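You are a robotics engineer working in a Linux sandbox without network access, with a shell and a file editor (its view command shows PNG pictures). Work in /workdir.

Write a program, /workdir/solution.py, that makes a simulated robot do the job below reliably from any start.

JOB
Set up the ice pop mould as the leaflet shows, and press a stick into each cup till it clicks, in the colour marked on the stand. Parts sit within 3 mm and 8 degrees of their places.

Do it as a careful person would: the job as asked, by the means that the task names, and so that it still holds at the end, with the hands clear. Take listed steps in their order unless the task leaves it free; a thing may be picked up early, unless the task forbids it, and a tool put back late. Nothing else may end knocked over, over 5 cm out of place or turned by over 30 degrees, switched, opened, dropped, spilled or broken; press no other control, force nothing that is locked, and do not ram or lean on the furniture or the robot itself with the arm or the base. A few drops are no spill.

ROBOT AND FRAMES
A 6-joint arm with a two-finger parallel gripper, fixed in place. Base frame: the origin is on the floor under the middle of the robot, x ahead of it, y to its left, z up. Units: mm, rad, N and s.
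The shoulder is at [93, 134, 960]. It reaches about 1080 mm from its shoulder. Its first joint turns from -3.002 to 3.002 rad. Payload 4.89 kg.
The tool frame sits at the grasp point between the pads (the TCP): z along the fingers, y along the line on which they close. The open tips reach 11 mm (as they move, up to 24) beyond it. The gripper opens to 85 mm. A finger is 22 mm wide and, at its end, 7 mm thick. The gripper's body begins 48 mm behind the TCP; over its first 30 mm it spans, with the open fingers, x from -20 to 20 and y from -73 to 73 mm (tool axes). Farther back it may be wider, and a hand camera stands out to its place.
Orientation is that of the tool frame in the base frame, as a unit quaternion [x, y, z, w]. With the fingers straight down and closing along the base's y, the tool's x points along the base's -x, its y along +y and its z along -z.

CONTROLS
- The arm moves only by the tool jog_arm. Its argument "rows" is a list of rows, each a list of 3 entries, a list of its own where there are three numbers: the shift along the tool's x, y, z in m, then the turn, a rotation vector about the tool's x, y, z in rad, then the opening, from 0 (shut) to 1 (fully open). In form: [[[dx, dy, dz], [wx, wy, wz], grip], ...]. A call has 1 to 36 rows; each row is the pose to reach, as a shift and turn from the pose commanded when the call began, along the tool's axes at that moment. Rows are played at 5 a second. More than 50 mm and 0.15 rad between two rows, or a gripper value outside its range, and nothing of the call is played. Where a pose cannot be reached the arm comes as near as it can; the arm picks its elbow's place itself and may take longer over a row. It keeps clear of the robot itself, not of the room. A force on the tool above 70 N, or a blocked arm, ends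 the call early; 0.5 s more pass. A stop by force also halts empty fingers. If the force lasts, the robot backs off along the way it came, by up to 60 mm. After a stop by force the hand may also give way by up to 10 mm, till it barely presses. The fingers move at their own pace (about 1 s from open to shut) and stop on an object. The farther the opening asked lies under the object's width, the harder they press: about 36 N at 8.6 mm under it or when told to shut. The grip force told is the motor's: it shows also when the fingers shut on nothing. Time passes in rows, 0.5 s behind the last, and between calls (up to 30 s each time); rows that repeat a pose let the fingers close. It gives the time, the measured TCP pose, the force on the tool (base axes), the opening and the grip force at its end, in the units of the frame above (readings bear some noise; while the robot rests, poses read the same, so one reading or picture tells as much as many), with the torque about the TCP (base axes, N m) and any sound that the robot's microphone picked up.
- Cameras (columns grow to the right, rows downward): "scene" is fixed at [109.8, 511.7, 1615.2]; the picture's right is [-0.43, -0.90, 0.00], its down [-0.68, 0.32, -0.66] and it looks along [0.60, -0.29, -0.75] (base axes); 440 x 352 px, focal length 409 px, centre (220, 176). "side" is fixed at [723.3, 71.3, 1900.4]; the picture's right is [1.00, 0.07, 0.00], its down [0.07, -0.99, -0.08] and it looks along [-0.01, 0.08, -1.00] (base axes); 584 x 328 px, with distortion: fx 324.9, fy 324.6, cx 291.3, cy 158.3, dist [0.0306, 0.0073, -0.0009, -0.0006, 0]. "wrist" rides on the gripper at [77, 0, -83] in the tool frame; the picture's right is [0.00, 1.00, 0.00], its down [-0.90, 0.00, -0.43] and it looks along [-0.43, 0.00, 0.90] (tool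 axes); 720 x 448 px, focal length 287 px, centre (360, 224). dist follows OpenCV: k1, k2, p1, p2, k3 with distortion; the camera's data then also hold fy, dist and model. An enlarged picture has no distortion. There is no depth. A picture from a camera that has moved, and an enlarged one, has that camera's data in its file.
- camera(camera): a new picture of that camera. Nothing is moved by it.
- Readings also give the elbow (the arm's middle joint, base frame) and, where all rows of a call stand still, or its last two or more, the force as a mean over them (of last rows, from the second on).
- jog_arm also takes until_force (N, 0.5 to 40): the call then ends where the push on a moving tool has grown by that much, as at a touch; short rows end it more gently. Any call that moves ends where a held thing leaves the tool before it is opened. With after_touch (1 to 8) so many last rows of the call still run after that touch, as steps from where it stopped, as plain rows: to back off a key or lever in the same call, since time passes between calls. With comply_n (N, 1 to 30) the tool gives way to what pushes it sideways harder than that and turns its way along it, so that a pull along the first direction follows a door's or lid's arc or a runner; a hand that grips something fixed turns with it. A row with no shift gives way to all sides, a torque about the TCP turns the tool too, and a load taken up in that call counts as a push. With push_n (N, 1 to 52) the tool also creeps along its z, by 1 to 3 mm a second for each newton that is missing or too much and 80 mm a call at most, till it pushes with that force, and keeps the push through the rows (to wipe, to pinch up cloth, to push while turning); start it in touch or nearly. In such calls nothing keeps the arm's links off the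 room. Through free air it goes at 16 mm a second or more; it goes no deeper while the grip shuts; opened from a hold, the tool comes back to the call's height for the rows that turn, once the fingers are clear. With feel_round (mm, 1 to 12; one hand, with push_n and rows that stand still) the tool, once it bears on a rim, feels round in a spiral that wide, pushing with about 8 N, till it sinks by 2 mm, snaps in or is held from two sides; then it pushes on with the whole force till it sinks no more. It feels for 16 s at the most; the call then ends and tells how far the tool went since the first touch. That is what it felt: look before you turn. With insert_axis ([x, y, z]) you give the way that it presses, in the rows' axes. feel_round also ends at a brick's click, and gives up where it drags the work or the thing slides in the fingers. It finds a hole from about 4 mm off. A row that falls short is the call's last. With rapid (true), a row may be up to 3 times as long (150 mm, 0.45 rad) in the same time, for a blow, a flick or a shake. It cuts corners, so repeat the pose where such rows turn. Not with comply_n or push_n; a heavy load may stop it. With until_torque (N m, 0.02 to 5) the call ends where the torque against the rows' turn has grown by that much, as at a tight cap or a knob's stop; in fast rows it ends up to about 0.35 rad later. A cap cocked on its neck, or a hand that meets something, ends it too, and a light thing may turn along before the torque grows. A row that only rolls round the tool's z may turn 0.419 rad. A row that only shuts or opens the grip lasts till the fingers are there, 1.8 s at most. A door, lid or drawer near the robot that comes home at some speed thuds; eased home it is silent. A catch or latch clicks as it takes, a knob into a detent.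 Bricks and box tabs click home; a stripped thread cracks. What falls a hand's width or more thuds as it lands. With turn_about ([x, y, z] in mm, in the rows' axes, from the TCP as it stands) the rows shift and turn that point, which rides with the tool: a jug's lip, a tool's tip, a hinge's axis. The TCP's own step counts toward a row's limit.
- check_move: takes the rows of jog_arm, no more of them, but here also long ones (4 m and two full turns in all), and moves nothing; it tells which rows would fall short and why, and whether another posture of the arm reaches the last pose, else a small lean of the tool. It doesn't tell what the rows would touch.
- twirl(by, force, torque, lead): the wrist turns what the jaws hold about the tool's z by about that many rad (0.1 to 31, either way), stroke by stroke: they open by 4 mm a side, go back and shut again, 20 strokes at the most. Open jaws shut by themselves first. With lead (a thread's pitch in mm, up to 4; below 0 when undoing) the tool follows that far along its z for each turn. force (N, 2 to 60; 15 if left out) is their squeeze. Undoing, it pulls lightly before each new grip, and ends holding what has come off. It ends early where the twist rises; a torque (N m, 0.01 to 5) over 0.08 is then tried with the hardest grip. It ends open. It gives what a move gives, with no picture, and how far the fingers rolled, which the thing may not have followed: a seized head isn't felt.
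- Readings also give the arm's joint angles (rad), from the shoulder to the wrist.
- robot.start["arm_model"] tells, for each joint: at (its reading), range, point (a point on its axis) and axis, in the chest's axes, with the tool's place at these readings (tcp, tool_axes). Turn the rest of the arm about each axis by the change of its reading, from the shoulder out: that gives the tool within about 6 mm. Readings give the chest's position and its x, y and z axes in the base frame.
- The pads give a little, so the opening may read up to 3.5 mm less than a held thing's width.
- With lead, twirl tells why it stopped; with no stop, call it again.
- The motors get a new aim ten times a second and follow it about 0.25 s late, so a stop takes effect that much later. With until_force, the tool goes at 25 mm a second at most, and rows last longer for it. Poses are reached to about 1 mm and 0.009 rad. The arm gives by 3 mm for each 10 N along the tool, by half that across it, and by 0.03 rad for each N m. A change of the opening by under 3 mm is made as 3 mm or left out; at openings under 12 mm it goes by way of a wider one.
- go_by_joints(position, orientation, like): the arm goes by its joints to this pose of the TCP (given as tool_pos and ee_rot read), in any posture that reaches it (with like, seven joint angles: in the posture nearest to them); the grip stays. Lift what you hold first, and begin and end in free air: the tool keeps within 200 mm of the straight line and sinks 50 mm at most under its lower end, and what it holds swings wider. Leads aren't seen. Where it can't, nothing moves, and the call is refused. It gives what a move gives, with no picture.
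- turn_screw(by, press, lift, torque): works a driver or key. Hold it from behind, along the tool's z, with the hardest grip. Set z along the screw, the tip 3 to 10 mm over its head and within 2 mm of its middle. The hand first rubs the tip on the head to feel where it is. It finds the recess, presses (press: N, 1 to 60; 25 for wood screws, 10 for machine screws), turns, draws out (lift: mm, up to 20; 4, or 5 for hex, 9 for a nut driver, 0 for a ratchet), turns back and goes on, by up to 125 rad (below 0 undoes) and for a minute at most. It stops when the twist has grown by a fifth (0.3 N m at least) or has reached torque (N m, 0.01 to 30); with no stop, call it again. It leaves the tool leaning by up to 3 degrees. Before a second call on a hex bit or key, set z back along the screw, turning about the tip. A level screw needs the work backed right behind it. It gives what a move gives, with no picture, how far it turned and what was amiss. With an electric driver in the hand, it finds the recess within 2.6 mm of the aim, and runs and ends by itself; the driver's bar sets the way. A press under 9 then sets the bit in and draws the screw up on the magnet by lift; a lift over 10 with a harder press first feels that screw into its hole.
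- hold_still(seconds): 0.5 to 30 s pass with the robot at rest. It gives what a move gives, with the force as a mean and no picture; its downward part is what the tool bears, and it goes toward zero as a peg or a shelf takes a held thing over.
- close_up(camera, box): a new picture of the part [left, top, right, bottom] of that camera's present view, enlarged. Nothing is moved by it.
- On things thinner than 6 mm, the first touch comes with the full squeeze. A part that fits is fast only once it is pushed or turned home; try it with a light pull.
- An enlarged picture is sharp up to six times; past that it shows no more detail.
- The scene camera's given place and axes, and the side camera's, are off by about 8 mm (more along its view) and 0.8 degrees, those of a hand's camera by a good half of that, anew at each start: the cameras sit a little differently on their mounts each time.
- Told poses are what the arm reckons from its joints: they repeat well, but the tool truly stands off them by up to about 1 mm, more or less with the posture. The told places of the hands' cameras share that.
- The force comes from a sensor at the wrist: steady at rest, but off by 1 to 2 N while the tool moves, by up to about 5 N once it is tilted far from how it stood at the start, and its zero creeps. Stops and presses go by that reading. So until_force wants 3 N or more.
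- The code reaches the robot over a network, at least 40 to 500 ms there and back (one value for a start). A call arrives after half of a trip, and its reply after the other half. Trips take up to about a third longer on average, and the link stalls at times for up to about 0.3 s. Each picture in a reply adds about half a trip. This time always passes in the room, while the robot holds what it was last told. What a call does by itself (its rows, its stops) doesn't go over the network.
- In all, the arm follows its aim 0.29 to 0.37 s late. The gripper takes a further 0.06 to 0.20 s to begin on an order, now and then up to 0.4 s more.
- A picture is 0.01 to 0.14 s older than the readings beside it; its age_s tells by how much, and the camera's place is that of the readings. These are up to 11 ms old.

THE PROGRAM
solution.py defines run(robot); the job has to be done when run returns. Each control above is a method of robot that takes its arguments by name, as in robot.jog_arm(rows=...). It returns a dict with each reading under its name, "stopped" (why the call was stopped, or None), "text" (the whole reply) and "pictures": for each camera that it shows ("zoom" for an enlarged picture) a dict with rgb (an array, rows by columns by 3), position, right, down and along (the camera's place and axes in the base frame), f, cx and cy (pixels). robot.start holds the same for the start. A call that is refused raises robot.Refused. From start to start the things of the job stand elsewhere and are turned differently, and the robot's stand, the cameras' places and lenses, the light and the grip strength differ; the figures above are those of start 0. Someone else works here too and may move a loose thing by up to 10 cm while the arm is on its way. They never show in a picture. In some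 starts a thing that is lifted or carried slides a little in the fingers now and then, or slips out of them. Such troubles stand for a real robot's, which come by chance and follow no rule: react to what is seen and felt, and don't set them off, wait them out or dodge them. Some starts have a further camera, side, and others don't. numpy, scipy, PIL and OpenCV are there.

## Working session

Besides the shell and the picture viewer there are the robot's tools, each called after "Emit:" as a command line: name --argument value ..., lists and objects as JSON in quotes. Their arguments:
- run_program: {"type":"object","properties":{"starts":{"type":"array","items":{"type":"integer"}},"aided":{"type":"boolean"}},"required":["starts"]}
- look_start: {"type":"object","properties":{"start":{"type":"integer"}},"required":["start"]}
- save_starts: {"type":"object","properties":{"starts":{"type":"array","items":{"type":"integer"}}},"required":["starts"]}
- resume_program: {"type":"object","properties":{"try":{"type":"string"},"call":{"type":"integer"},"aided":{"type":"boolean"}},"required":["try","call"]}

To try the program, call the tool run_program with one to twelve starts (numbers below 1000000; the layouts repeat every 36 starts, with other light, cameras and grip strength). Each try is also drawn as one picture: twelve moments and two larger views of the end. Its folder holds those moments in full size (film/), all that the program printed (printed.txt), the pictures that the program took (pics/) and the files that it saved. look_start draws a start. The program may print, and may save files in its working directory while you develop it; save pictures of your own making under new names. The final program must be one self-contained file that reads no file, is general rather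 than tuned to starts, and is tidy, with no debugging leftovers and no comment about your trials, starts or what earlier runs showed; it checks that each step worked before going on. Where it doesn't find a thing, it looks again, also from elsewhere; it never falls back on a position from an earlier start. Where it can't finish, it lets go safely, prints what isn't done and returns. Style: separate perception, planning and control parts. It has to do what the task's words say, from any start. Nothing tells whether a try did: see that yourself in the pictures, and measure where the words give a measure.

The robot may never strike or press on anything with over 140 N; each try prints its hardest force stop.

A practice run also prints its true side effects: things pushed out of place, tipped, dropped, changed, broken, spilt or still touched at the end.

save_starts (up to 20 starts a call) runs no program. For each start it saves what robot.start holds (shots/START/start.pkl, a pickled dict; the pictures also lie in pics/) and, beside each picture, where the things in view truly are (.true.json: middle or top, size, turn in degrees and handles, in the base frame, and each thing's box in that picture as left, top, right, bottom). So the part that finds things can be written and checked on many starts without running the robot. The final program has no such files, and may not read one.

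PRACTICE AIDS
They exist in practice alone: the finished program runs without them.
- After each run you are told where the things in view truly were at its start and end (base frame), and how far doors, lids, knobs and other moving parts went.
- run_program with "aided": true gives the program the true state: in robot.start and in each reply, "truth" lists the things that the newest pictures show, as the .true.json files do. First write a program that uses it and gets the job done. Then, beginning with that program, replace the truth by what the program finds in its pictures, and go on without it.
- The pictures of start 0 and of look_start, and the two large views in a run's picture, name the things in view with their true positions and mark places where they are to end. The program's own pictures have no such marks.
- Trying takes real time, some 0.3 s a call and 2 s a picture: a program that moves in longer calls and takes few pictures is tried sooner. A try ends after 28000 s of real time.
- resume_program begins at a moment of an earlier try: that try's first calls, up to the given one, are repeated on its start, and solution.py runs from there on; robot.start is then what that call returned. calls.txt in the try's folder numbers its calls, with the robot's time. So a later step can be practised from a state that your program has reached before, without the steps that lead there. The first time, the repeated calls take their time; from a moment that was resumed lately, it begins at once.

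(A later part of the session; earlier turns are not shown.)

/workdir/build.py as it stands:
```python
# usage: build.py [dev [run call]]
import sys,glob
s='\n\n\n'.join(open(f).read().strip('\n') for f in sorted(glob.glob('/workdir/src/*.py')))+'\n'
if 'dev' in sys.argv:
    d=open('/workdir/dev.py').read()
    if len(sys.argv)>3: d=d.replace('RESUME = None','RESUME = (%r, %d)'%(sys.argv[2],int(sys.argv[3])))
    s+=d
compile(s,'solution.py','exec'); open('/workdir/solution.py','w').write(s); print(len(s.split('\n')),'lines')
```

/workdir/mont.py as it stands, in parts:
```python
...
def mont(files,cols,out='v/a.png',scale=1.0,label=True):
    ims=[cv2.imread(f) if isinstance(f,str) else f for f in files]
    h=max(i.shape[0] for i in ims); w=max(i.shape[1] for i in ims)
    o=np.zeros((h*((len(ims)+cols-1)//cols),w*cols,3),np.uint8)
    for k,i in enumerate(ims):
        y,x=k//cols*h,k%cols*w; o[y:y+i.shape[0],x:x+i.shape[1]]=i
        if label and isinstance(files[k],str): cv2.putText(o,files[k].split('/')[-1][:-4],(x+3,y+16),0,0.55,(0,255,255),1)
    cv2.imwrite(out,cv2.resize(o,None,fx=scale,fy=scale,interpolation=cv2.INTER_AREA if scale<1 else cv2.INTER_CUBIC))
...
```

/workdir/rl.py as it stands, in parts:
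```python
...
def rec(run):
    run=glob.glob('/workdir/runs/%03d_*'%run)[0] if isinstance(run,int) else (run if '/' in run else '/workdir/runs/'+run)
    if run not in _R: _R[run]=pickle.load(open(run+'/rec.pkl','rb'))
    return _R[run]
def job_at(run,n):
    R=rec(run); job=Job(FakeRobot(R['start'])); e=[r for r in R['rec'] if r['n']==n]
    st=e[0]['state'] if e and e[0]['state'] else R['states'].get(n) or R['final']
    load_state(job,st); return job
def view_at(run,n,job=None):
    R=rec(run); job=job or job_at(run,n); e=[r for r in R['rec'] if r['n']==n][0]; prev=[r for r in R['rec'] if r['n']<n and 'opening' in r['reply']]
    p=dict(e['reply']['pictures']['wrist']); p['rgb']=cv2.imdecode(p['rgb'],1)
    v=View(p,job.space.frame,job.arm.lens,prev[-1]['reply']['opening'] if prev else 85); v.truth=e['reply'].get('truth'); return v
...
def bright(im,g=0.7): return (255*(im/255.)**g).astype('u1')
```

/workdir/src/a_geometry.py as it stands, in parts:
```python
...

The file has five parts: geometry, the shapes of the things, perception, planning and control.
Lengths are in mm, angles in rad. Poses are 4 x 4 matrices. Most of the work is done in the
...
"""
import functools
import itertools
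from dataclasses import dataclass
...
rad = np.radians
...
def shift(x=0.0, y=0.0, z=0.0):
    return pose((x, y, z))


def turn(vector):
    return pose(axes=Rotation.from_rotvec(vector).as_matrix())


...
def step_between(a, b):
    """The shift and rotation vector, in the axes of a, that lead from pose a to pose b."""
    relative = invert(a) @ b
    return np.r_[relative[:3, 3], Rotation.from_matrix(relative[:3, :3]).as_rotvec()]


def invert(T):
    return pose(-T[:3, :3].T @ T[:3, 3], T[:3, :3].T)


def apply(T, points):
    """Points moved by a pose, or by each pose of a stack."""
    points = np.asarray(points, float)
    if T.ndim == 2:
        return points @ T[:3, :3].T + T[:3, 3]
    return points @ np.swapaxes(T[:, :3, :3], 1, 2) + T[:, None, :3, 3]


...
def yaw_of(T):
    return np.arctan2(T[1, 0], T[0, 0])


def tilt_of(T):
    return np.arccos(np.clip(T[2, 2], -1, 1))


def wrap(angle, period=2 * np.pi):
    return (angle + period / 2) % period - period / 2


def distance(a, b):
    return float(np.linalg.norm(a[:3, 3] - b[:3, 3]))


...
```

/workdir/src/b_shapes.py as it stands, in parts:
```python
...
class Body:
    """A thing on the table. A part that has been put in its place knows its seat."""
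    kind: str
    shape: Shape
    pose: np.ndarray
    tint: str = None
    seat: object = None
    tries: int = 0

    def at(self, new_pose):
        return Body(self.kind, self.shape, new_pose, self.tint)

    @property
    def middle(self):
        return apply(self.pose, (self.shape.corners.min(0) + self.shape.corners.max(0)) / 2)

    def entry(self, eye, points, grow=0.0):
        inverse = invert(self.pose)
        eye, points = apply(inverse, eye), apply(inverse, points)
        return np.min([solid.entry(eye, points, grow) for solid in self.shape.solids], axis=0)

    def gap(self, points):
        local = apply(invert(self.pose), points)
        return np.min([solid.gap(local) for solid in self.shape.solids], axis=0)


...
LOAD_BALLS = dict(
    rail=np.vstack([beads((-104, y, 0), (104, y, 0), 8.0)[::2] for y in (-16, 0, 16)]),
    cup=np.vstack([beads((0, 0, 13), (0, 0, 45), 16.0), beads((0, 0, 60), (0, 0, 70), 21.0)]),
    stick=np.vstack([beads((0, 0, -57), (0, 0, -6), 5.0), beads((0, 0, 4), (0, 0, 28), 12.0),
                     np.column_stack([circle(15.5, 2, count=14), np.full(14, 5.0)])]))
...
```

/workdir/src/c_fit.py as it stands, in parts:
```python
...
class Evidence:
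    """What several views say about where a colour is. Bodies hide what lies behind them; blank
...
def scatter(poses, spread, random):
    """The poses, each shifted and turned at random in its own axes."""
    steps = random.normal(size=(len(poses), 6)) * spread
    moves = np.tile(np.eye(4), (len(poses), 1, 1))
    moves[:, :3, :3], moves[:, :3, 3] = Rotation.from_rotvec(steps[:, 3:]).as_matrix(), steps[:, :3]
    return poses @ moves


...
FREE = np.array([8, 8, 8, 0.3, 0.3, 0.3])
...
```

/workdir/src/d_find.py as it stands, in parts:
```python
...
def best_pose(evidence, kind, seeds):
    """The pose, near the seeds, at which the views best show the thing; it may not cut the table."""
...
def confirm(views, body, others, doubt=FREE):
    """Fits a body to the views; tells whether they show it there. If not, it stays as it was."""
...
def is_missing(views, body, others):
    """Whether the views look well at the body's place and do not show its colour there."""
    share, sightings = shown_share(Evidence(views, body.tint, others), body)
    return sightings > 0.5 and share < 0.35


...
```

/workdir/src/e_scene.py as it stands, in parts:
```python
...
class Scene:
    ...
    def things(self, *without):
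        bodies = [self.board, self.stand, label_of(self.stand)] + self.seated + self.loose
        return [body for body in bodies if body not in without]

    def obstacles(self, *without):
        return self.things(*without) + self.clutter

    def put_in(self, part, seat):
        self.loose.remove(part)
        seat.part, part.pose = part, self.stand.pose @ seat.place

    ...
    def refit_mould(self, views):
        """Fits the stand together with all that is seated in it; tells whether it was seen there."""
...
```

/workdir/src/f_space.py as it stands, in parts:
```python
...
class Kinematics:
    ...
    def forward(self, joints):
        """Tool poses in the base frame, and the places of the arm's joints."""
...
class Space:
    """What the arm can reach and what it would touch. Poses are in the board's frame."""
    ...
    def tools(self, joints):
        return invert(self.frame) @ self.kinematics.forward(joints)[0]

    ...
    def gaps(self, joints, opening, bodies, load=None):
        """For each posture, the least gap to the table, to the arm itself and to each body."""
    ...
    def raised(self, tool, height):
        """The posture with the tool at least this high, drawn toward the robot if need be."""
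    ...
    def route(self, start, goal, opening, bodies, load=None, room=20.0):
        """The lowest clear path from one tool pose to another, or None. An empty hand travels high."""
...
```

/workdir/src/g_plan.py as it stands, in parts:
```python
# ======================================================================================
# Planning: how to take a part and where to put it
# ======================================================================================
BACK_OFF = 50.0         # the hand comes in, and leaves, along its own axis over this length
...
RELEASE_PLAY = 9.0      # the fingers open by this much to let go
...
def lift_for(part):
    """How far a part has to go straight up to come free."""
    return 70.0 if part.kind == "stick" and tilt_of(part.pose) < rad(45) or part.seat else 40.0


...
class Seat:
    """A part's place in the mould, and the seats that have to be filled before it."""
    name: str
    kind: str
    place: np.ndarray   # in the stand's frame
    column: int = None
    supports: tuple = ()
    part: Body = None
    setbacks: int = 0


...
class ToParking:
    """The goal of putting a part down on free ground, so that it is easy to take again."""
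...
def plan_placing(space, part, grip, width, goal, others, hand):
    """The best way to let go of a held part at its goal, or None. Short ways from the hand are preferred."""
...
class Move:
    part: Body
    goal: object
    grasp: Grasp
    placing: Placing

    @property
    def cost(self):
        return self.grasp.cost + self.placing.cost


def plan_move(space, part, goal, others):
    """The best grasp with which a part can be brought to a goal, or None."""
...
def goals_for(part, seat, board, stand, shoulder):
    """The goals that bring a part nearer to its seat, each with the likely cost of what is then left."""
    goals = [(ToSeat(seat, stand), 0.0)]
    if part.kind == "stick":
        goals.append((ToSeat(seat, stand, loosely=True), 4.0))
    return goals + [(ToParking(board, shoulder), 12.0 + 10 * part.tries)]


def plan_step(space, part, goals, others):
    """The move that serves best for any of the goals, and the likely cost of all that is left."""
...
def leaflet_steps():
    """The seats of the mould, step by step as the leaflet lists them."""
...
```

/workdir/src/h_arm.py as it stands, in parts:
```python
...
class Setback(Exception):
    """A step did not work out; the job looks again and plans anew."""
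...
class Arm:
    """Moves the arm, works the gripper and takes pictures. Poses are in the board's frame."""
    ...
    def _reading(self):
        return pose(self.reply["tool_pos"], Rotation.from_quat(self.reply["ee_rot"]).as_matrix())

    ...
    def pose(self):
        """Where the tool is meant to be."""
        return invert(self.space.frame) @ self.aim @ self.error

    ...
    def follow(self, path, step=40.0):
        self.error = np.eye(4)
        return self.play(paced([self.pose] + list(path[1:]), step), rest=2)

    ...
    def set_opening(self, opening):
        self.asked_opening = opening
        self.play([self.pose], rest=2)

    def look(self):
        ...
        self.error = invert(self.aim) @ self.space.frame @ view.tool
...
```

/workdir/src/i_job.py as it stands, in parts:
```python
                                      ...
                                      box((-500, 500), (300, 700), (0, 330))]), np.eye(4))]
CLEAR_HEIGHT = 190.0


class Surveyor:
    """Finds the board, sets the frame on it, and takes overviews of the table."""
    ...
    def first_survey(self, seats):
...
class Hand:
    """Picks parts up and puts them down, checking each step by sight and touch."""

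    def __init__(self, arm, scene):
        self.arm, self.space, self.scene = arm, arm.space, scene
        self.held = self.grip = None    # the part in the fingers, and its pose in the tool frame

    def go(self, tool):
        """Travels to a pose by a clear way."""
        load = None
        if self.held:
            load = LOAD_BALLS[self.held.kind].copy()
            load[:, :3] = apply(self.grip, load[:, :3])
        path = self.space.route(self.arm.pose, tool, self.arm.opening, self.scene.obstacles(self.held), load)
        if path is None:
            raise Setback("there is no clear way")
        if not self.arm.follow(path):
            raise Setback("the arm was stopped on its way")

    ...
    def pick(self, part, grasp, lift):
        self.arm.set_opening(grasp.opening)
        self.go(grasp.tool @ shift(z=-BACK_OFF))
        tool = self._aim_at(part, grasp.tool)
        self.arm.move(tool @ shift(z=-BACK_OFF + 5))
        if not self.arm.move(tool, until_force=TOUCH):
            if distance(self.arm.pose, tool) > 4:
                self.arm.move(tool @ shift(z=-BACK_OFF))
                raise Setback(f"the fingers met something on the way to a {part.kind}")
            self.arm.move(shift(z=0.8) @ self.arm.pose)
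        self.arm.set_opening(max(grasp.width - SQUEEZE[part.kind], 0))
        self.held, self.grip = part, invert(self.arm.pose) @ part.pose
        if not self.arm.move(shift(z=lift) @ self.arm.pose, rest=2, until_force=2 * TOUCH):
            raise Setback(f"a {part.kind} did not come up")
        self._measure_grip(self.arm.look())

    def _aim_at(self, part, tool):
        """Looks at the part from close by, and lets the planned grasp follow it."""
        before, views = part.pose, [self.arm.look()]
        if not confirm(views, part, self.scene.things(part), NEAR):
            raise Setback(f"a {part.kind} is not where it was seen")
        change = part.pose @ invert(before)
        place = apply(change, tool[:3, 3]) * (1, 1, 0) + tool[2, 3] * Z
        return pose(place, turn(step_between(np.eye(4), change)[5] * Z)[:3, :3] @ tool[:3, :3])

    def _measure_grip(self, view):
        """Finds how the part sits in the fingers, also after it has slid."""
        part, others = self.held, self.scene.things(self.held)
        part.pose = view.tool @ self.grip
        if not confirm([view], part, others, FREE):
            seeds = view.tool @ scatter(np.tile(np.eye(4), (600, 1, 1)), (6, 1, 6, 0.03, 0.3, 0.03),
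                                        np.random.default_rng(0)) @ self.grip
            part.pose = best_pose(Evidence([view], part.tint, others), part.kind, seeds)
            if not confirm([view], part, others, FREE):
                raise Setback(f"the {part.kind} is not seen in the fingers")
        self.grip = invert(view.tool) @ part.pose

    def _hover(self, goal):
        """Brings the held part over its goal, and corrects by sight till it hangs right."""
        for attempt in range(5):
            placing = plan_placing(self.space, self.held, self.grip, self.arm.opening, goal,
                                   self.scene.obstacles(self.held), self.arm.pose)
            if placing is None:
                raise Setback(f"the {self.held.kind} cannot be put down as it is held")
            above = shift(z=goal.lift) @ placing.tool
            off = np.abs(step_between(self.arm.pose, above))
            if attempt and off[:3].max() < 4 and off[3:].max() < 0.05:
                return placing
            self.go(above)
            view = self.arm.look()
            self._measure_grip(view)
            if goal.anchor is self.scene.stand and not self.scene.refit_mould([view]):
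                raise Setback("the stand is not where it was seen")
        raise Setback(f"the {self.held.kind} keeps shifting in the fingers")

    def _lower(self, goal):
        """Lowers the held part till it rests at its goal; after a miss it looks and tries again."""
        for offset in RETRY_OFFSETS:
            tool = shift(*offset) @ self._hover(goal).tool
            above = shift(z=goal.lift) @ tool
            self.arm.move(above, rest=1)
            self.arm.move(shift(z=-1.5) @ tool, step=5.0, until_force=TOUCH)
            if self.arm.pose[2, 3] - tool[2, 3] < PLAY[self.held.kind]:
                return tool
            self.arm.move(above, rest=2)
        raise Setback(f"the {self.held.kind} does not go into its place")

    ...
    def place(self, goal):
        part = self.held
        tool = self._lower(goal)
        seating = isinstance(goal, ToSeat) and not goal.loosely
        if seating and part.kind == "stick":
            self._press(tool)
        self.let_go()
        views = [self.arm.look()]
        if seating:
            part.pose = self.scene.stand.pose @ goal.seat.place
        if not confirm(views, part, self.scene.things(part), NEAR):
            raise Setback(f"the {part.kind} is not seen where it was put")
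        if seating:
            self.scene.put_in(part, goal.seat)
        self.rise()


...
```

View /workdir/v/a.png

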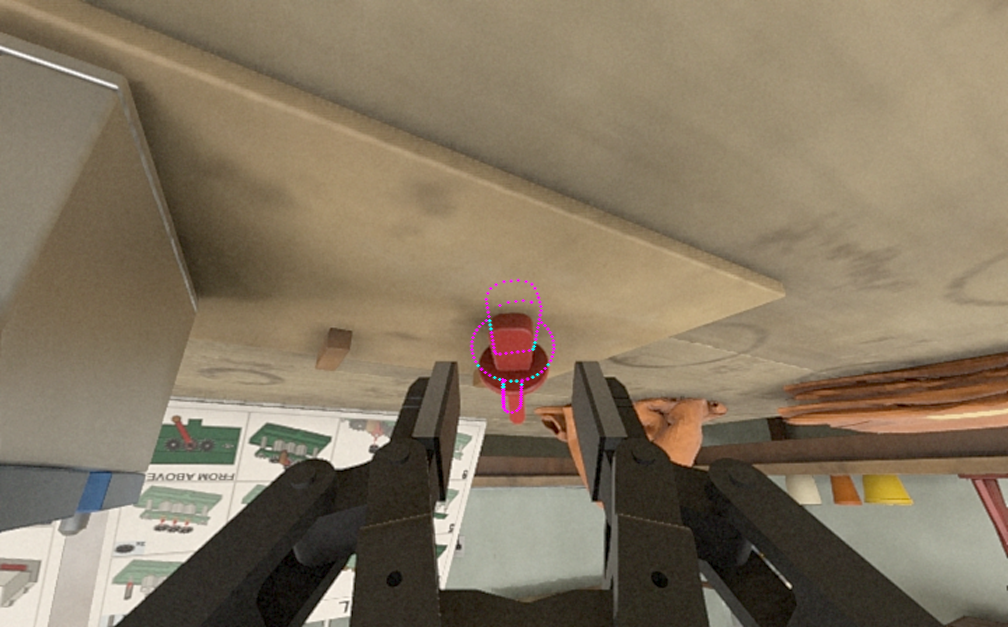

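```bash
cd /workdir && python3 - <<'E'
p='src/h_arm.py'; s=open(p).read()
s=s.replace('''    @property
    def measured(self):
        return invert(self.space.frame) @ self._reading()

''','')
s=s.replace('''    @property
    def clicked''','''    @property
    def holding(self):
        return self.opening > self.asked_opening + 1.2

    @property
    def clicked''')
open(p,'w').write(s)
p='src/i_job.py'; s=open(p).read()
a=s.index('# ======================================================================================\n# Control: taking')
open('src/i_survey.py','w').write(s[:a].replace('CLEAR_HEIGHT = 190.0\n',''))
E
rm src/i_job.py
cat > src/j_hand.py <<'E'
# ======================================================================================
# Control: taking and placing
# ======================================================================================

CLEAR_HEIGHT = 190.0
TOUCH = 5.0                                         # N; the push that counts as a touch
PRESS_FORCES = (20.0, 30.0, 40.0)                   # N
SQUEEZE = dict(rail=7.0, cup=4.0, stick=10.0)       # the opening asked lies this far under the width
PLAY = dict(rail=3.0, cup=4.0, stick=9.0)           # a part may come to rest this far above its place
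RETRY_OFFSETS = [(0, 0), (0, 0), (1.5, 0), (-1.5, 0), (0, 1.5), (0, -1.5)]
NEAR = np.array([2.5, 2.5, 2.5, 0.06, 0.06, 0.15])


class Hand:
    """Picks parts up and puts them down, checking each step by sight and touch."""

    def __init__(self, arm, scene):
        self.arm, self.space, self.scene = arm, arm.space, scene
        self.held = self.grip = None    # the part in the fingers, and its pose in the tool frame
        self.taken_at = None

    def go(self, tool):
        """Travels to a pose by a clear way."""
        load = None
        if self.held:
            load = LOAD_BALLS[self.held.kind].copy()
            load[:, :3] = apply(self.grip, load[:, :3])
        path = self.space.route(self.arm.pose, tool, self.arm.opening, self.scene.obstacles(self.held), load)
        if path is None:
            raise Setback("there is no clear way")
        if not self.arm.follow(path):
            raise Setback("the move was cut short")

    def rise(self):
        """Brings the empty hand up, clear of all the work."""
        joints = self.space.raised(self.arm.pose, CLEAR_HEIGHT)
        if joints is not None and self.arm.pose[2, 3] < CLEAR_HEIGHT - 5:
            tool = self.space.tools(joints)[0]
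            try:
                self.go(tool)
            except Setback:
                self.arm.move(tool, until_force=2 * TOUCH)

    def pick(self, part, grasp, wary):
        """Takes a part and lifts it free. If wary, it first makes sure of the things round it, too."""
        self.arm.set_opening(grasp.opening)
        self.go(grasp.tool @ shift(z=-BACK_OFF))
        tool = self._aim_at(part, grasp.tool, wary)
        self.arm.move(tool @ shift(z=-BACK_OFF + 5))
        if not self.arm.move(tool, until_force=TOUCH):
            if distance(self.arm.pose, tool) > 4:
                self.arm.move(tool @ shift(z=-BACK_OFF))
                raise Setback(f"the fingers met something on the way to a {part.kind}")
            self.arm.move(shift(z=0.8) @ self.arm.pose)
        self.arm.set_opening(max(grasp.width - SQUEEZE[part.kind], 0))
        self.held, self.grip, self.taken_at = part, invert(self.arm.pose) @ part.pose, self.arm.pose
        if not self.arm.holding:
            self._let_go(grasp.opening)
            raise Setback(f"the fingers shut beside a {part.kind}")
        if not self.arm.move(shift(z=lift_for(part)) @ self.taken_at, rest=2, until_force=2 * TOUCH):
            if self.arm.holding:
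                self.arm.move(self.taken_at, until_force=TOUCH)
                self._let_go()
            raise Setback(f"a {part.kind} did not come up")
        self._measure_grip(self.arm.look())

    def _aim_at(self, part, tool, wary):
        """Looks at the part from close by, and lets the planned grasp follow it."""
        scene, before, views = self.scene, part.pose, [self.arm.look()]
        if not confirm(views, part, scene.things(part), NEAR):
            raise Setback(f"a {part.kind} is not where it was seen")
        if wary and any(is_missing(views, other, scene.things(other)) for other in scene.loose
                        if other is not part and distance(other.pose, tool) < 250):
            raise Setback("something near has been moved")
        change = part.pose @ invert(before)
        place = apply(change, tool[:3, 3]) * (1, 1, 0) + tool[2, 3] * Z
        return pose(place, turn(step_between(np.eye(4), change)[5] * Z)[:3, :3] @ tool[:3, :3])

    def _measure_grip(self, view):
        """Finds how the part sits in the fingers, also after it has slid."""
        part, others = self.held, self.scene.things(self.held)
        part.pose = view.tool @ self.grip
        if not confirm([view], part, others, FREE):
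            slides = scatter(np.tile(np.eye(4), (600, 1, 1)), (6, 1, 6, 0.03, 0.3, 0.03), np.random.default_rng(0))
            part.pose = best_pose(Evidence([view], part.tint, others), part.kind, view.tool @ slides @ self.grip)
            if not confirm([view], part, others, FREE):
                raise Setback(f"the {part.kind} is not seen in the fingers")
        self.grip = invert(view.tool) @ part.pose

    def _hover(self, goal):
        """Brings the held part over its goal, and corrects by sight till it hangs right."""
        for attempt in range(5):
            placing = plan_placing(self.space, self.held, self.grip, self.arm.opening, goal,
                                   self.scene.obstacles(self.held), self.arm.pose)
            if placing is None:
                raise Setback(f"the {self.held.kind} cannot be put down as it is held")
            above = shift(z=goal.lift) @ placing.tool
            off = np.abs(step_between(self.arm.pose, above))
            if attempt and off[:3].max() < 4 and off[3:].max() < 0.05:
                return placing
            self.go(above)
            view = self.arm.look()
            self._measure_grip(view)
            if isinstance(goal, ToSeat) and not self.scene.refit_mould([view]):
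                raise Setback("the stand is not where it was seen")
        raise Setback(f"the {self.held.kind} keeps shifting in the fingers")

    def _lower(self, goal):
        """Lowers the held part till it rests at its goal; after a miss it looks and tries again."""
        play = PLAY[self.held.kind] if isinstance(goal, ToSeat) else 20.0
        for offset in RETRY_OFFSETS:
            tool = shift(*offset) @ self._hover(goal).tool
            above = shift(z=goal.lift) @ tool
            self.arm.move(above, rest=1)
            self.arm.move(shift(z=-1.5) @ tool, step=5.0, until_force=TOUCH)
            if not self.arm.holding:
                raise Setback(f"the {self.held.kind} slipped out")
            if self.arm.pose[2, 3] - tool[2, 3] < play:
                return tool
            self.arm.move(above, rest=2)
        raise Setback(f"the {self.held.kind} does not go into its place")

    def _press(self, tool):
        """Pushes a stick down, harder each time, till it clicks; tells whether it did."""
        for force in PRESS_FORCES:
            if self.arm.clicked:
                break
            self.arm.move(shift(z=-2 - 0.35 * force) @ tool, step=2.0, until_force=force)
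        return self.arm.clicked

    def _let_go(self, opening=None):
        self.held.pose = self.arm.pose @ self.grip
        self.held = None
        self.arm.set_opening(opening or self.arm.opening + RELEASE_PLAY)
        self.arm.move(self.arm.pose @ shift(z=-BACK_OFF), rest=2, until_force=2 * TOUCH)

    def place(self, goal):
        """Puts the held part down at its goal, and makes sure that it lies there."""
        part, scene = self.held, self.scene
        tool = self._lower(goal)
        seating = isinstance(goal, ToSeat) and not goal.loosely
        home = seating and (part.kind != "stick" or self._press(tool))
        self._let_go()
        if home:
            part.pose = scene.stand.pose @ goal.seat.place
        if not confirm([self.arm.look()], part, scene.things(part), NEAR):
            raise Setback(f"the {part.kind} is not seen where it was put")
        if home and goal.seat.fits(part, scene.stand):
            scene.put_in(part, goal.seat)
        self.rise()

    def put_away(self):
        """Puts down whatever is still held, on free ground or where it came from, and rises."""
        if self.held and self.arm.holding:
            with contextlib.suppress(Setback):
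                self.place(ToParking(self.scene.board, self.space.shoulder))
        if self.held and self.arm.holding:
            with contextlib.suppress(Setback):
                self.go(shift(z=80) @ self.taken_at)
            self.arm.move(shift(z=self.taken_at[2, 3] - self.arm.pose[2, 3]) @ self.arm.pose, until_force=TOUCH)
            self._let_go()
        self.held = None
        self.rise()


E
cat > src/k_job.py <<'E'
# ======================================================================================
# Control: the job
# ======================================================================================

MOST_ATTEMPTS = 10      # moves and setbacks for one seat


class Job:
    """Works through the leaflet's steps. After any setback it looks again and plans anew."""

    def __init__(self, robot):
        self.robot, self.space = robot, Space(robot.start)
        self.arm = Arm(robot, self.space)
        self.surveyor = Surveyor(self.arm)
        self.steps = leaflet_steps()
        self.seats = [seat for step in self.steps for seat in step]
        self.scene = self.hand = None
        self.moves_since_survey = 0

    def begin(self):
        self.scene = self.surveyor.first_survey(self.seats)
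        self.hand = Hand(self.arm, self.scene)

    def survey(self):
        self.surveyor.survey(self.scene)
        self.moves_since_survey = 0

    def next_seat(self):
        """The seat to work on: one of the earliest step that is not done."""
        for step in self.steps:
            seats = [seat for seat in step if not seat.part and seat.attempts < MOST_ATTEMPTS
                     and all(support.part for support in seat.supports)]
            if seats:
                return min(seats, key=lambda seat: seat.setbacks // 3)
        return None

    def choose(self, seat):
        scene = self.scene
        parts = [part for part in scene.loose if part.kind == seat.kind
                 and (part.kind != "stick" or part.tint == scene.marks[seat.column])]
        parts = sorted(parts, key=lambda part: (tilt_of(part.pose) > 1, np.linalg.norm(part.pose[:2, 3])))[:2]
        plans = [plan_step(self.space, part, goals_for(part, seat, scene.board, scene.stand, self.space.shoulder),
                           scene.obstacles(part)) for part in parts]
        return min(plans, key=lambda plan: plan[1], default=(None, 0))[0]

    def advance(self, seat):
        """Makes one move toward filling the seat."""
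        seat.attempts += 1
        move = self.choose(seat)
        if move is None:
            raise Setback("no way is found to bring a part there")
        move.part.tries += 1
        self.moves_since_survey += 1
        self.hand.pick(move.part, move.grasp, wary=seat.setbacks < 2)
        self.hand.place(move.goal)

    def work(self):
        kind = "rail"
        while (seat := self.next_seat()) or self.moves_since_survey:
            if seat is None or (seat.kind == "stick" != kind and self.moves_since_survey):
                self.survey()
                continue
            kind = seat.kind
            try:
                self.advance(seat)
            except (Setback, self.robot.Refused) as setback:
                print(f"{seat.name}: {setback}")
                seat.setbacks += 1
                self.hand.put_away()
                self.survey()

    def run(self):
        try:
            if not self.scene:
                self.begin()
            self.work()
        except (Setback, self.robot.Refused) as setback:
            print(f"The job is given up: {setback}")
        left = [seat.name for seat in self.seats if not seat.part]
        print(f"Not done: {', '.join(left)}." if left else "The mould is set up.")


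def run(robot):
    Job(robot).run()
E
python3 - <<'E'
p='/workdir/src/a_geometry.py'; s=open(p).read()
s=s.replace('import functools\n','import contextlib\nimport functools\n').replace('five parts: geometry, the shapes of the things, perception, planning and control.','these parts: geometry, the shapes of the things, perception, planning and control.')
open(p,'w').write(s)
p='/workdir/src/g_plan.py'; s=open(p).read()
s=s.replace('''    setbacks: int = 0
''','''    attempts: int = 0
    setbacks: int = 0

    def fits(self, part, stand):
        """Whether a part sits in this place as closely as the job asks."""
        off = invert(stand.pose @ self.place) @ part.pose
        turned = 0.0 if self.kind == "cup" else abs(wrap(yaw_of(off), np.pi))
        return np.linalg.norm(off[:3, 3]) < 3 and max(tilt_of(off), turned) < rad(7)
''')
s=s.replace(' < rad(45) or part.seat else 40.0',' < rad(45) else 40.0')
open(p,'w').write(s)
p='/workdir/src/b_shapes.py'; s=open(p).read()
s=s.replace('''    """A thing on the table. A part that has been put in its place knows its seat."""''','''    """A thing on the table."""''').replace('    seat: object = None\n','')
open(p,'w').write(s)
E
python3 build.py dev 013_start0 178
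```

```text
1918 lines
```

Emit:
resume_program --try "013_start0" --call 178 --aided true

```text
start 0: the program ran to its end; ended at 5362 s after 2024 calls; force stops 0; side effects: mould cup on the floor; picture: runs/015_start0/film.png
truly, at the start (base frame, mm): blue rail middle [655.0, 464.0, 766.0], turned -45.0 degrees; blue rail middle [973.0, 146.0, 766.0], turned -45.0 degrees; mould cup middle [529.0, 569.0, 781.0], turned -155.0 degrees; mould cup middle [440.0, 391.0, 781.0], turned -31.0 degrees; mould cup middle [542.0, 260.0, 781.0], turned 57.0 degrees; mould cup middle [514.0, 332.0, 781.0], turned 67.0 degrees; mould cup middle [563.0, 405.0, 790.0], turned 180.0 degrees; mould cup middle [629.0, 195.0, 781.0], turned 18.0 degrees; red pop stick middle [1008.0, -37.0, 758.0], turned 29.0 degrees; yellow pop stick middle [785.0, 22.0, 763.0], turned -101.0 degrees; green pop stick middle [955.0, 13.0, 802.0], turned -128.0 degrees; red pop stick middle [969.0, -91.0, 763.0], turned -71.0 degrees; yellow pop stick middle [884.0, 127.0, 804.0], turned -45.0 degrees; green pop stick middle [898.0, 64.0, 799.0], turned 147.0 degrees; mould stand middle [742.0, 233.0, 794.0], turned -45.0 degrees; mould board middle [767.0, 258.0, 775.0], turned -45.0 degrees
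truly, at the end (base frame, mm): blue rail middle [765.0, 256.0, 828.0], turned -45.0 degrees; blue rail middle [718.0, 211.0, 828.0], turned 135.0 degrees; mould cup middle [758.0, 171.0, 804.0], turned 144.0 degrees; mould cup middle [678.0, 251.0, 804.0], turned -38.0 degrees; mould cup middle [789.0, 63.0, 760.0], turned 4.0 degrees; mould cup middle [284.0, -54.0, 16.0], turned 128.0 degrees; mould cup middle [434.0, 520.0, 756.0], turned 87.0 degrees; mould cup middle [502.0, 283.0, 756.0], turned -101.0 degrees; red pop stick middle [678.0, 251.0, 833.0], turned 133.0 degrees; yellow pop stick middle [780.0, 8.0, 762.0], turned -97.0 degrees; green pop stick middle [950.0, 11.0, 799.0], turned -129.0 degrees; red pop stick middle [470.0, 292.0, 758.0], turned -105.0 degrees; yellow pop stick middle [405.0, 512.0, 758.0], turned 151.0 degrees; green pop stick middle [758.0, 171.0, 835.0], turned 142.0 degrees; mould stand middle [741.0, 233.0, 794.0], turned -45.0 degrees; mould board middle [767.0, 258.0, 775.0], turned -45.0 degrees
way is found to bring a part there
back right cup: no way is found to bring a part there
back left stick: there is no clear way
back left stick: there is no clear way
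back left stick: there is no clear way
back left stick: there is no clear way
back left stick: there is no clear way
back left cup: no way is found to bring a part there
back left cup: no way is found to bring a part there
back left cup: no way is found to bring a part there
back left cup: no way is found to bring a part there
back left cup: no way is found to bring a part there
back left cup: no way is found to bring a part there
back left cup: no way is found to bring a part there
back left cup: no way is found to bring a part there
back left cup: no way is found to bring a part there
back left cup: no way is found to bring a part there
front left stick: the stick keeps shifting in the fingers
front left stick: the stick keeps shifting in the fingers
front left stick: the stick cannot be put down as it is held
front middle stick: the stick cannot be put down as it is held
front middle stick: the stick does not go into its place
front middle cup: no way is found to bring a part there
front middle cup: the cup keeps shifting in the fingers
front middle cup: no way is found to bring a part there
front middle cup: no way is found to bring a part there
front middle cup: no way is found to bring a part there
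front middle cup: no way is found to bring a part there
front middle cup: no way is found to bring a part there
front middle cup: no way is found to bring a part there
front middle cup: no way is found to bring a part there
front middle cup: no way is found to bring a part there
front right stick: something near has been moved
front right stick: the stick cannot be put down as it is held
front right stick: the stick cannot be put down as it is held
front left stick: the stick cannot be put down as it is held
front left stick: the stick cannot be put down as it is held
front right cup: the cup does not go into its place
front left stick: the stick is not seen in the fingers
front left stick: the stick cannot be put down as it is held
front left stick: no way is found to bring a part there
front left cup: the move was cut short
front left cup: the cup is not seen in the fingers
Not done: back left cup, back middle cup, back right cup, front left cup, front middle cup, front right cup, back left stick, back middle stick, back right stick, front left stick, front middle stick, front right stick.
```

```bash
cd /workdir && grep -v "^\[[0-9]*\]       [a-z]" runs/015_start0/dev.log | sed 's/stopped in row \([0-9]*\): the force on the tool changed.*/FSTOP\1/' | cut -c1-190 | sed -n '1,75p'
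```

```text
[178] ADVANCE back left stick t 397.6 cpu 0
[178]   MOVE stick red [-239.3    9.    27.1] yaw 27.5 tilt 109.8 head -60 ToSeat loosely cost 6.1+2.6 w 23 slant 68 twist 82 lean 42/67
[179]     jog 3 {} t 401.4 [-259.    43.6  229.7] F [ 0.2 -0.1  0.6] op 37.7 ff 0.0 
[181]    confirm False stick red [-239.3    9.    27.1] yaw 27.5 tilt 109.8 head -60 moved [0. 0. 0. 0. 0. 0.] edges 0.32/127 share 0.64/0.98
[181] SETBACK a stick is not where it was seen
[197]    mould True [-0.1  0.2  9.5] yaw -0.05
[197]    confirm False stick red [-239.3    9.    27.1] yaw 27.5 tilt 109.8 head -60 moved [0. 0. 0. 0. 0. 0.] edges 0.22/618 share 0.43/4.00
[197] SURVEY 7 views; marks ['red', 'yellow', 'green'] seated 8 loose 6 board [ 0.1 -0.2] yaw 0.1
[197] ADVANCE back left stick t 448.2 cpu 9
[197]   MOVE stick red [-256.7   36.3   28.5] yaw 34.2 tilt 112.0 head -57 ToSeat loosely cost 5.7+3.1 w 22 slant 75 twist 88 lean 37/75
[198]     jog 3 {} t 457.9 [-17.1  -6.4 323.4] F [-0.1 -0.5 -0.3] op 37.7 ff 0.1 
[200]    confirm True stick red [-257.3   37.5   27.7] yaw 33.6 tilt 111.6 head -57 moved [ 0.2 -1.3 -0.9 -0.5 -0.   1.3] edges 0.93/121 share 1.00/1.00
[202]     jog 6 {'until_force': 5.0} t 468.1 [-241.1   12.4   36.6] F [ 0.  -0.7 -0.9] op 37.7 ff 0.1 
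[203]     jog 3 {} t 470.1 [-241.1   12.4   36.8] F [ 0.5 -0.6 -0.3] op 22.6 ff 29.4 
[204]     jog 7 {'until_force': 10.0} t 472.9 [-241.2   12.4   76. ] F [ 0.5 -0.6 -0.7] op 22.6 ff 29.9 
[205]    confirm True stick red [-257.3   36.9   67.6] yaw 32.6 tilt 111.3 head -57 moved [ 0.1  0.8  0.5 -0.5 -0.8  1.2] edges 0.84/73 share 0.88/0.86
[207]    confirm True stick red [-56.9  33.2 176.4] yaw 105.9 tilt 0.3 head -60 moved [-0.3 -0.3 -0.1  0.  -0.3  0.8] edges 0.83/80 share 0.67/0.86
[207]    mould True [-0.2  0.2  9.3] yaw -0.09
[207]    hover: tool [-74.6  28.  129.9] lean 74 grip [-18.5  -0.   25. ] slant 74.0 twist 88.8 off [ 0.9  0.6  0.2 -1.1  0.1 -0. ]
[209]     jog 17 {'until_force': 5.0} t 483.6 [-73.1  28.  164.6] F [ 0.1 -1.3  1.4] op 22.6 ff 29.5 FSTOP11
[212]    confirm True stick red [-57.5  32.9 177.1] yaw 103.2 tilt 1.0 head -174 moved [ 0.   0.4  0.8 -1.  -0.  -1.7] edges 0.83/73 share 0.71/0.83
[212]    mould True [-0.2  0.3  8.9] yaw -0.07
[212]    hover: tool [-73.9  27.8 129.2] lean 73 grip [-17.9  -0.   24.5] slant 73.0 twist 89.5 off [ 0.5  1.4  1.4  1.7 -0.9 -0.4]
[214]     jog 17 {'until_force': 5.0} t 491.8 [-72.6  28.  158.7] F [ 0.1 -1.9  1.4] op 22.6 ff 29.2 FSTOP12
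[217]    confirm True stick red [-57.8  33.5 177.5] yaw 106.0 tilt 0.6 head -115 moved [ 0.1  0.1  0.8 -0.6 -0.2  0.8] edges 0.77/71 share 0.70/0.83
[217]    mould True [-0.3 -0.   8.8] yaw 0.01
[217]    hover: tool [-73.6  27.7 128.4] lean 72 grip [-17.2  -0.2  24.1] slant 72.4 twist 89.7 off [-0.2  1.3  1.3 -1.1 -0.4 -0.2]
[219]     jog 17 {'until_force': 5.0} t 499.9 [-70.9  27.2 157.6] F [ 0.4 -0.7  2.4] op 22.6 ff 29.5 FSTOP12
[222]    confirm True stick red [-57.6  33.3 176.1] yaw 105.4 tilt 0.3 head 89 moved [-0.1 -0.1 -0.3  0.1  0.1  0.2] edges 0.77/73 share 0.69/0.83
[222]    mould True [-0.2 -0.1  8.7] yaw 0.03
[222]    hover: tool [-73.7  27.6 128.6] lean 73 grip [-17.4  -0.1  24.3] slant 72.5 twist 89.5 off [ 0.8  1.8  0.8 -0.3  0.1  0.4]
[224]     jog 17 {'until_force': 5.0} t 508.1 [-73.2  27.  157.8] F [ 0.5 -0.8  1.9] op 22.6 ff 29.3 FSTOP12
[227]    confirm True stick red [-57.7  32.6 177.1] yaw 106.5 tilt 0.5 head -115 moved [ 0.1  0.3  0.7 -0.6 -0.1  1.1] edges 0.76/78 share 0.71/0.83
[227]    mould True [-0.2 -0.1  8.8] yaw 0.02
[227]    hover: tool [-73.2  28.1 128.1] lean 72 grip [-16.8  -0.1  23.8] slant 71.9 twist 88.4 off [ 0.3  0.4  1.4 -1.6 -0.3  0.1]
[229]     jog 17 {'until_force': 5.0} t 516.3 [-72.5  29.7 157.5] F [ 0.2 -0.8  2.7] op 22.6 ff 29.5 FSTOP12
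[232]    confirm True stick red [-57.5  32.7 176.7] yaw 104.6 tilt 0.2 head 55 moved [-0.   0.3  0.2 -0.  -0.  -0.4] edges 0.74/76 share 0.69/0.83
[232]    mould True [-0.4 -0.   8.9] yaw -0.05
[232]    hover: tool [-73.1  28.3 128. ] lean 72 grip [-16.6  -0.1  23.4] slant 71.9 twist 88.8 off [ 0.4  1.   0.8  0.4  0.2 -0. ]
[234]     jog 17 {'until_force': 5.0} t 524.6 [-71.8  27.3 157.9] F [-0.1 -0.6  2.8] op 22.6 ff 29.6 FSTOP12
[235] SETBACK the stick does not go into its place
[236] SETBACK the move was cut short
[237] SETBACK the move was cut short
[238]     jog 7 {'until_force': 5.0} t 535.5 [-242.9   13.4   97.6] F [ 0.4 -0.2  2.3] op 21.8 ff 34.5 FSTOP2
[239]     jog 3 {} t 537.2 [-243.8   13.1   97.6] F [ 1.2 -0.8 -0.3] op 30.3 ff 0.1 
[240]     jog 8 {'until_force': 10.0} t 540.4 [-227.3  -11.4  138.2] F [ 0.1 -0.4 -0.4] op 30.3 ff 0.1 
[256]    mould True [-0.5  0.4  9.6] yaw 0.23
[256]    confirm False stick red [-257.5   36.1   88.2] yaw 31.3 tilt 107.4 head -59 moved [0. 0. 0. 0. 0. 0.] edges 0.16/531 share 0.22/3.64
[256] SURVEY 7 views; marks ['red', 'yellow', 'green'] seated 8 loose 6 board [-0.1  0.1] yaw -0.0
[256] ADVANCE back left stick t 579.4 cpu 21
[256]   MOVE stick red [-283.8   48.7   29.4] yaw -94.3 tilt 105.1 head 131 ToSeat  cost 8.0+4.2 w 21 slant 68 twist 30 lean 40/67
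[257]     jog 3 {} t 589.6 [  4.1 -52.7 315.6] F [ 0.1 -0.6  0.2] op 27.8 ff 0.1 
[259]    confirm True stick red [-281.7   47.2   26.9] yaw -83.9 tilt 104.6 head 130 moved [ 2.9 -1.4 -1.7  0.1 -0.5 -4.7] edges 0.90/129 share 0.99/0.98
[261]     jog 6 {'until_force': 5.0} t 598.4 [-306.7   66.5   41.5] F [-0.3 -0.8  2.2] op 27.8 ff 0.1 
[262]     jog 3 {} t 601.1 [-307.9   66.2   41.4] F [ 0.6 -0.4  1.6] op 11.8 ff 16.8 
[263]     jog 7 {'until_force': 10.0} t 603.9 [-307.9   66.3   81.7] F [ 0.2 -0.9  1.2] op 11.8 ff 16.4 
[264]    confirm True stick red [-281.6   45.2   66.9] yaw -7.0 tilt 105.5 head 131 moved [  0.4   0.1  -1.3  -0.7   1.  -23.2] edges 0.87/49 share 0.51/0.62
[264] SETBACK there is no clear way
[266]    confirm True stick red [-241.5    8.1   69. ] yaw 63.9 tilt 106.9 head -120 moved [-0.7  0.2  0.8  0.2  0.2 -1.1] edges 0.84/48 share 0.96/0.64
[266]    hover: tool [-256.5  -19.    42.8] lean 39 grip [-17.4  -0.2  32. ] slant 68.4 twist 1.0 off [-1.8  0.1  1.8  0.9 -0.  -0.7]
[268]     jog 11 {'until_force': 5.0} t 614.0 [-256.   -18.6   41.8] F [ 0.  -1.6  1.1] op 11.8 ff 21.5 
[269]     jog 3 {} t 615.6 [-256.   -18.8   41.4] F [ 0.4 -1.1  0. ] op 21.1 ff 0.1 
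[270]     jog 8 {'until_force': 10.0} t 618.8 [-271.4  -45.9   80.4] F [-0.1 -0.3  0.3] op 21.1 ff 0.1 
[271]    confirm True stick red [-240.9    9.4   27.3] yaw 61.8 tilt 107.0 head -120 moved [-0.5 -0.3  1.  -0.3  0.  -0.5] edges 0.92/121 share 1.00/0.98
[287]    mould True [-0.4  0.5  9.5] yaw 0.21
[287] SURVEY 7 views; marks ['red', 'yellow', 'green'] seated 8 loose 6 board [ 0.  -0.1] yaw 0.0
[287] ADVANCE back middle stick t 657.7 cpu 29
[287]   MOVE stick yellow [175.2  25.3  76.8] yaw -179.8 tilt 0.8 head -112 ToSeat  cost 0.4+0.5 w 12 slant 0 twist 0 lean 1/0
[288]     jog 3 {} t 667.3 [ 18.   -4.1 317.9] F [ 0.5 -0.6 -0.2] op 25.9 ff 0.0 
[290]    confirm True stick yellow [175.2  25.4  76.8] yaw -179.9 tilt 0.6 head -168 moved [-0.1 -0.2  0.   0.7  0.2 -0.1] edges 0.92/88 share 1.00/0.76
[292]     jog 6 {'until_force': 5.0} t 678.8 [175.8  25.  115.1] F [ 0.1 -0.1  0.7] op 25.9 ff 0.2 
[293]     jog 3 {} t 680.7 [175.7  24.9 115.2] F [ 0.4 -0.2  1. ] op 11.8 ff 30.3 
[294]     jog 9 {'until_force': 10.0} t 684.7 [175.8  25.  185.2] F [ 0.1 -0.3  0.1] op 11.8 ff 31.5 
[295]    confirm True stick yellow [174.6  25.3 144.9] yaw -176.8 tilt 0.8 head -172 moved [ 1.  -0.1 -2.1 -0.2  0.4  3.2] edges 0.93/75 share 1.00/0.64
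[297]    confirm True stick yellow [ -1.2  32.5 177.5] yaw 179.8 tilt 0.6 head -2 moved [-0.7 -0.1  1.  -0.2 -0.3 -0.3] edges 0.92/78 share 1.00/0.64
```

```bash
cd /workdir && ls -la runs/015_start0/rec.pkl && cat > t1.py <<'E'
exec(open('/workdir/rl.py').read())
R=rec(15); job=job_at(15,207); sp=job.space; sc=job.scene
names=['table','self']+[o.kind for o in sc.obstacles(job.hand.held)]
print(sp.kinematics.limits.T)
for e in R['rec']:
    if 206<=e['n']<=212 or 233<=e['n']<=240:
      r=e['reply']
      if 'joint angles' in r:
        q=np.delete(r['joint angles'],2); gp=sp.gaps(q[None],22,sc.obstacles(job.hand.held))[0]; pl=sp.kinematics.forward(q)[1]
        print(e['n'],q,apply(invert(sp.frame),r['tool_pos']),'tq',r['torque'],[(names[j],round(float(gp[j]),1)) for j in np.argsort(gp)[:2]],[apply(invert(sp.frame),p[0]).round(0) for p in pl[1:]],(r['stopped'] or '')[:150], [l for l in r['text'].split('\n')[12:]][:0])
print([e for e in R['rec'] if e['n']==236][0]['reply']['text'])
mont([bright(view_at(15,n).rgb[...,::-1]) for n in (207,212)],2)
E
python3 t1.py
```

```text
-rw-r--r-- 1 agent agent 399163544 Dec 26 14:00 runs/015_start0/rec.pkl
[[-2.97 -1.66  0.03 -1.15 -2.97 -3.05]
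 [ 2.97  1.95  2.86  4.76  2.97  3.05]]
206 [ 0.54  0.85  1.66  3.54  2.57 -2.68] [-74.13  28.46 201.2 ] tq [0.19, 0.3, 0.15] [('self', 19.3), ('clutter', 25.0)] [array([-182., -112.,  183.]), array([-312.,  -80.,  183.]), array([-299.,  -30.,  269.])]  []
208 [ 0.54  0.85  1.65  3.52  2.59 -2.67] [-72.93  28.11 202.4 ] tq [0.17, 0.23, 0.14] [('self', 18.1), ('clutter', 25.1)] [array([-182., -110.,  185.]), array([-312.,  -77.,  185.]), array([-299.,  -26.,  270.])]  []
209 [ 0.54  0.93  1.63  3.58  2.59 -2.67] [-73.07  27.97 164.6 ] tq [0.16, 0.22, 0.19] [('self', 18.1), ('clutter', 32.4)] [array([-182., -110.,  147.]), array([-312.,  -77.,  147.]), array([-299.,  -26.,  231.])] stopped in row 11: the force on the tool changed by as much as was asked; the commanded pose now lies on the row's line, as far along as the tool got []
210 [ 0.54  0.85  1.65  3.52  2.59 -2.67] [-73.28  28.18 202.6 ] tq [0.18, 0.26, 0.2] [('self', 18.1), ('clutter', 25.1)] [array([-182., -110.,  184.]), array([-312.,  -78.,  184.]), array([-299.,  -26.,  269.])]  []
211 [ 0.54  0.86  1.65  3.52  2.59 -2.67] [-74.34  28.67 201.6 ] tq [0.16, 0.23, 0.19] [('self', 18.0), ('clutter', 24.1)] [array([-184., -109.,  184.]), array([-314.,  -77.,  184.]), array([-301.,  -26.,  269.])]  []
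233 [ 0.53  0.83  1.67  3.47  2.57 -2.63] [-72.08  27.12 200.2 ] tq [0.13, 0.24, 0.07] [('self', 19.8), ('clutter', 34.0)] [array([-180., -115.,  192.]), array([-310.,  -82.,  192.]), array([-296.,  -28.,  275.])]  []
234 [ 0.53  0.92  1.65  3.54  2.57 -2.63] [-71.8   27.26 157.9 ] tq [0.23, 0.28, 0.17] [('self', 19.8), ('cup', 35.3)] [array([-179., -116.,  150.]), array([-309.,  -82.,  150.]), array([-295.,  -28.,  232.])] stopped in row 12: the force on the tool changed by as much as was asked; the commanded pose now lies on the row's line, as far along as the tool got []
235 [ 0.53  0.83  1.67  3.47  2.57 -2.63] [-71.8   26.98 199.8 ] tq [0.14, 0.15, 0.17] [('self', 19.8), ('clutter', 34.1)] [array([-179., -116.,  192.]), array([-309.,  -82.,  192.]), array([-295.,  -28.,  275.])]  []
236 [ 0.21  0.52  2.04  2.87  1.   -1.04] [-222.52  -13.16  100.2 ] tq [0.35, 0.07, 0.05] [('clutter', 23.1), ('table', 40.0)] [array([ -85., -288.,  263.]), array([-198., -215.,  263.]), array([-146., -135.,  293.])]  []
237 [ 0.27  0.56  1.96  2.83  1.03 -0.99] [-242.83   13.2    97.7 ] tq [0.0, -0.06, 0.08] [('clutter', 31.9), ('table', 40.0)] [array([ -94., -252.,  264.]), array([-211., -187.,  264.]), array([-164., -104.,  295.])]  []
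238 [ 0.27  0.56  1.96  2.83  1.02 -0.99] [-242.9    13.41   97.6 ] tq [0.2, 0.03, 0.07] [('clutter', 31.8), ('table', 40.0)] [array([ -94., -253.,  263.]), array([-211., -187.,  263.]), array([-164., -104.,  294.])] stopped in row 2: the force on the tool changed by as much as was asked; the commanded pose now lies on the row's line, as far along as the tool got []
239 [ 0.28  0.55  1.96  2.82  1.03 -0.99] [-243.82   13.06   97.6 ] tq [0.23, 0.03, 0.09] [('clutter', 31.3), ('table', 40.0)] [array([ -95., -251.,  265.]), array([-212., -186.,  265.]), array([-166., -103.,  296.])]  []
240 [ 0.23  0.43  2.    2.71  1.02 -1.04] [-227.26  -11.39  138.2 ] tq [0.1, -0.02, 0.03] [('table', 40.0), ('self', 40.0)] [array([ -87., -279.,  308.]), array([-201., -209.,  308.]), array([-150., -127.,  336.])]  []
time: 533.0
tool_pos: [575.7, 381.8, 839.9]
ee_rot: [-0.59, 0.743, 0.196, 0.248]
ft_force: [-1.0, -2.9, 49.6]
mean force: [-1.44, -2.93, 49.47]
torque: [0.35, 0.07, 0.05]
opening: 21.8
finger_force: 34.4
joint angles: [0.213, 0.52, 0.0, 2.035, 2.866, 0.998, -1.037]
elbow: [264.9, 51.1, 1329.1]
joints allow a turn about the tool's z of: [4.014, -1.92]
chest position: [-0.7, -0.5, 960.1]
chest axes: [[1.0, 0.0, 0.001], [0.0, 1.0, 0.0007], [-0.001, -0.0007, 1.0]]
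```

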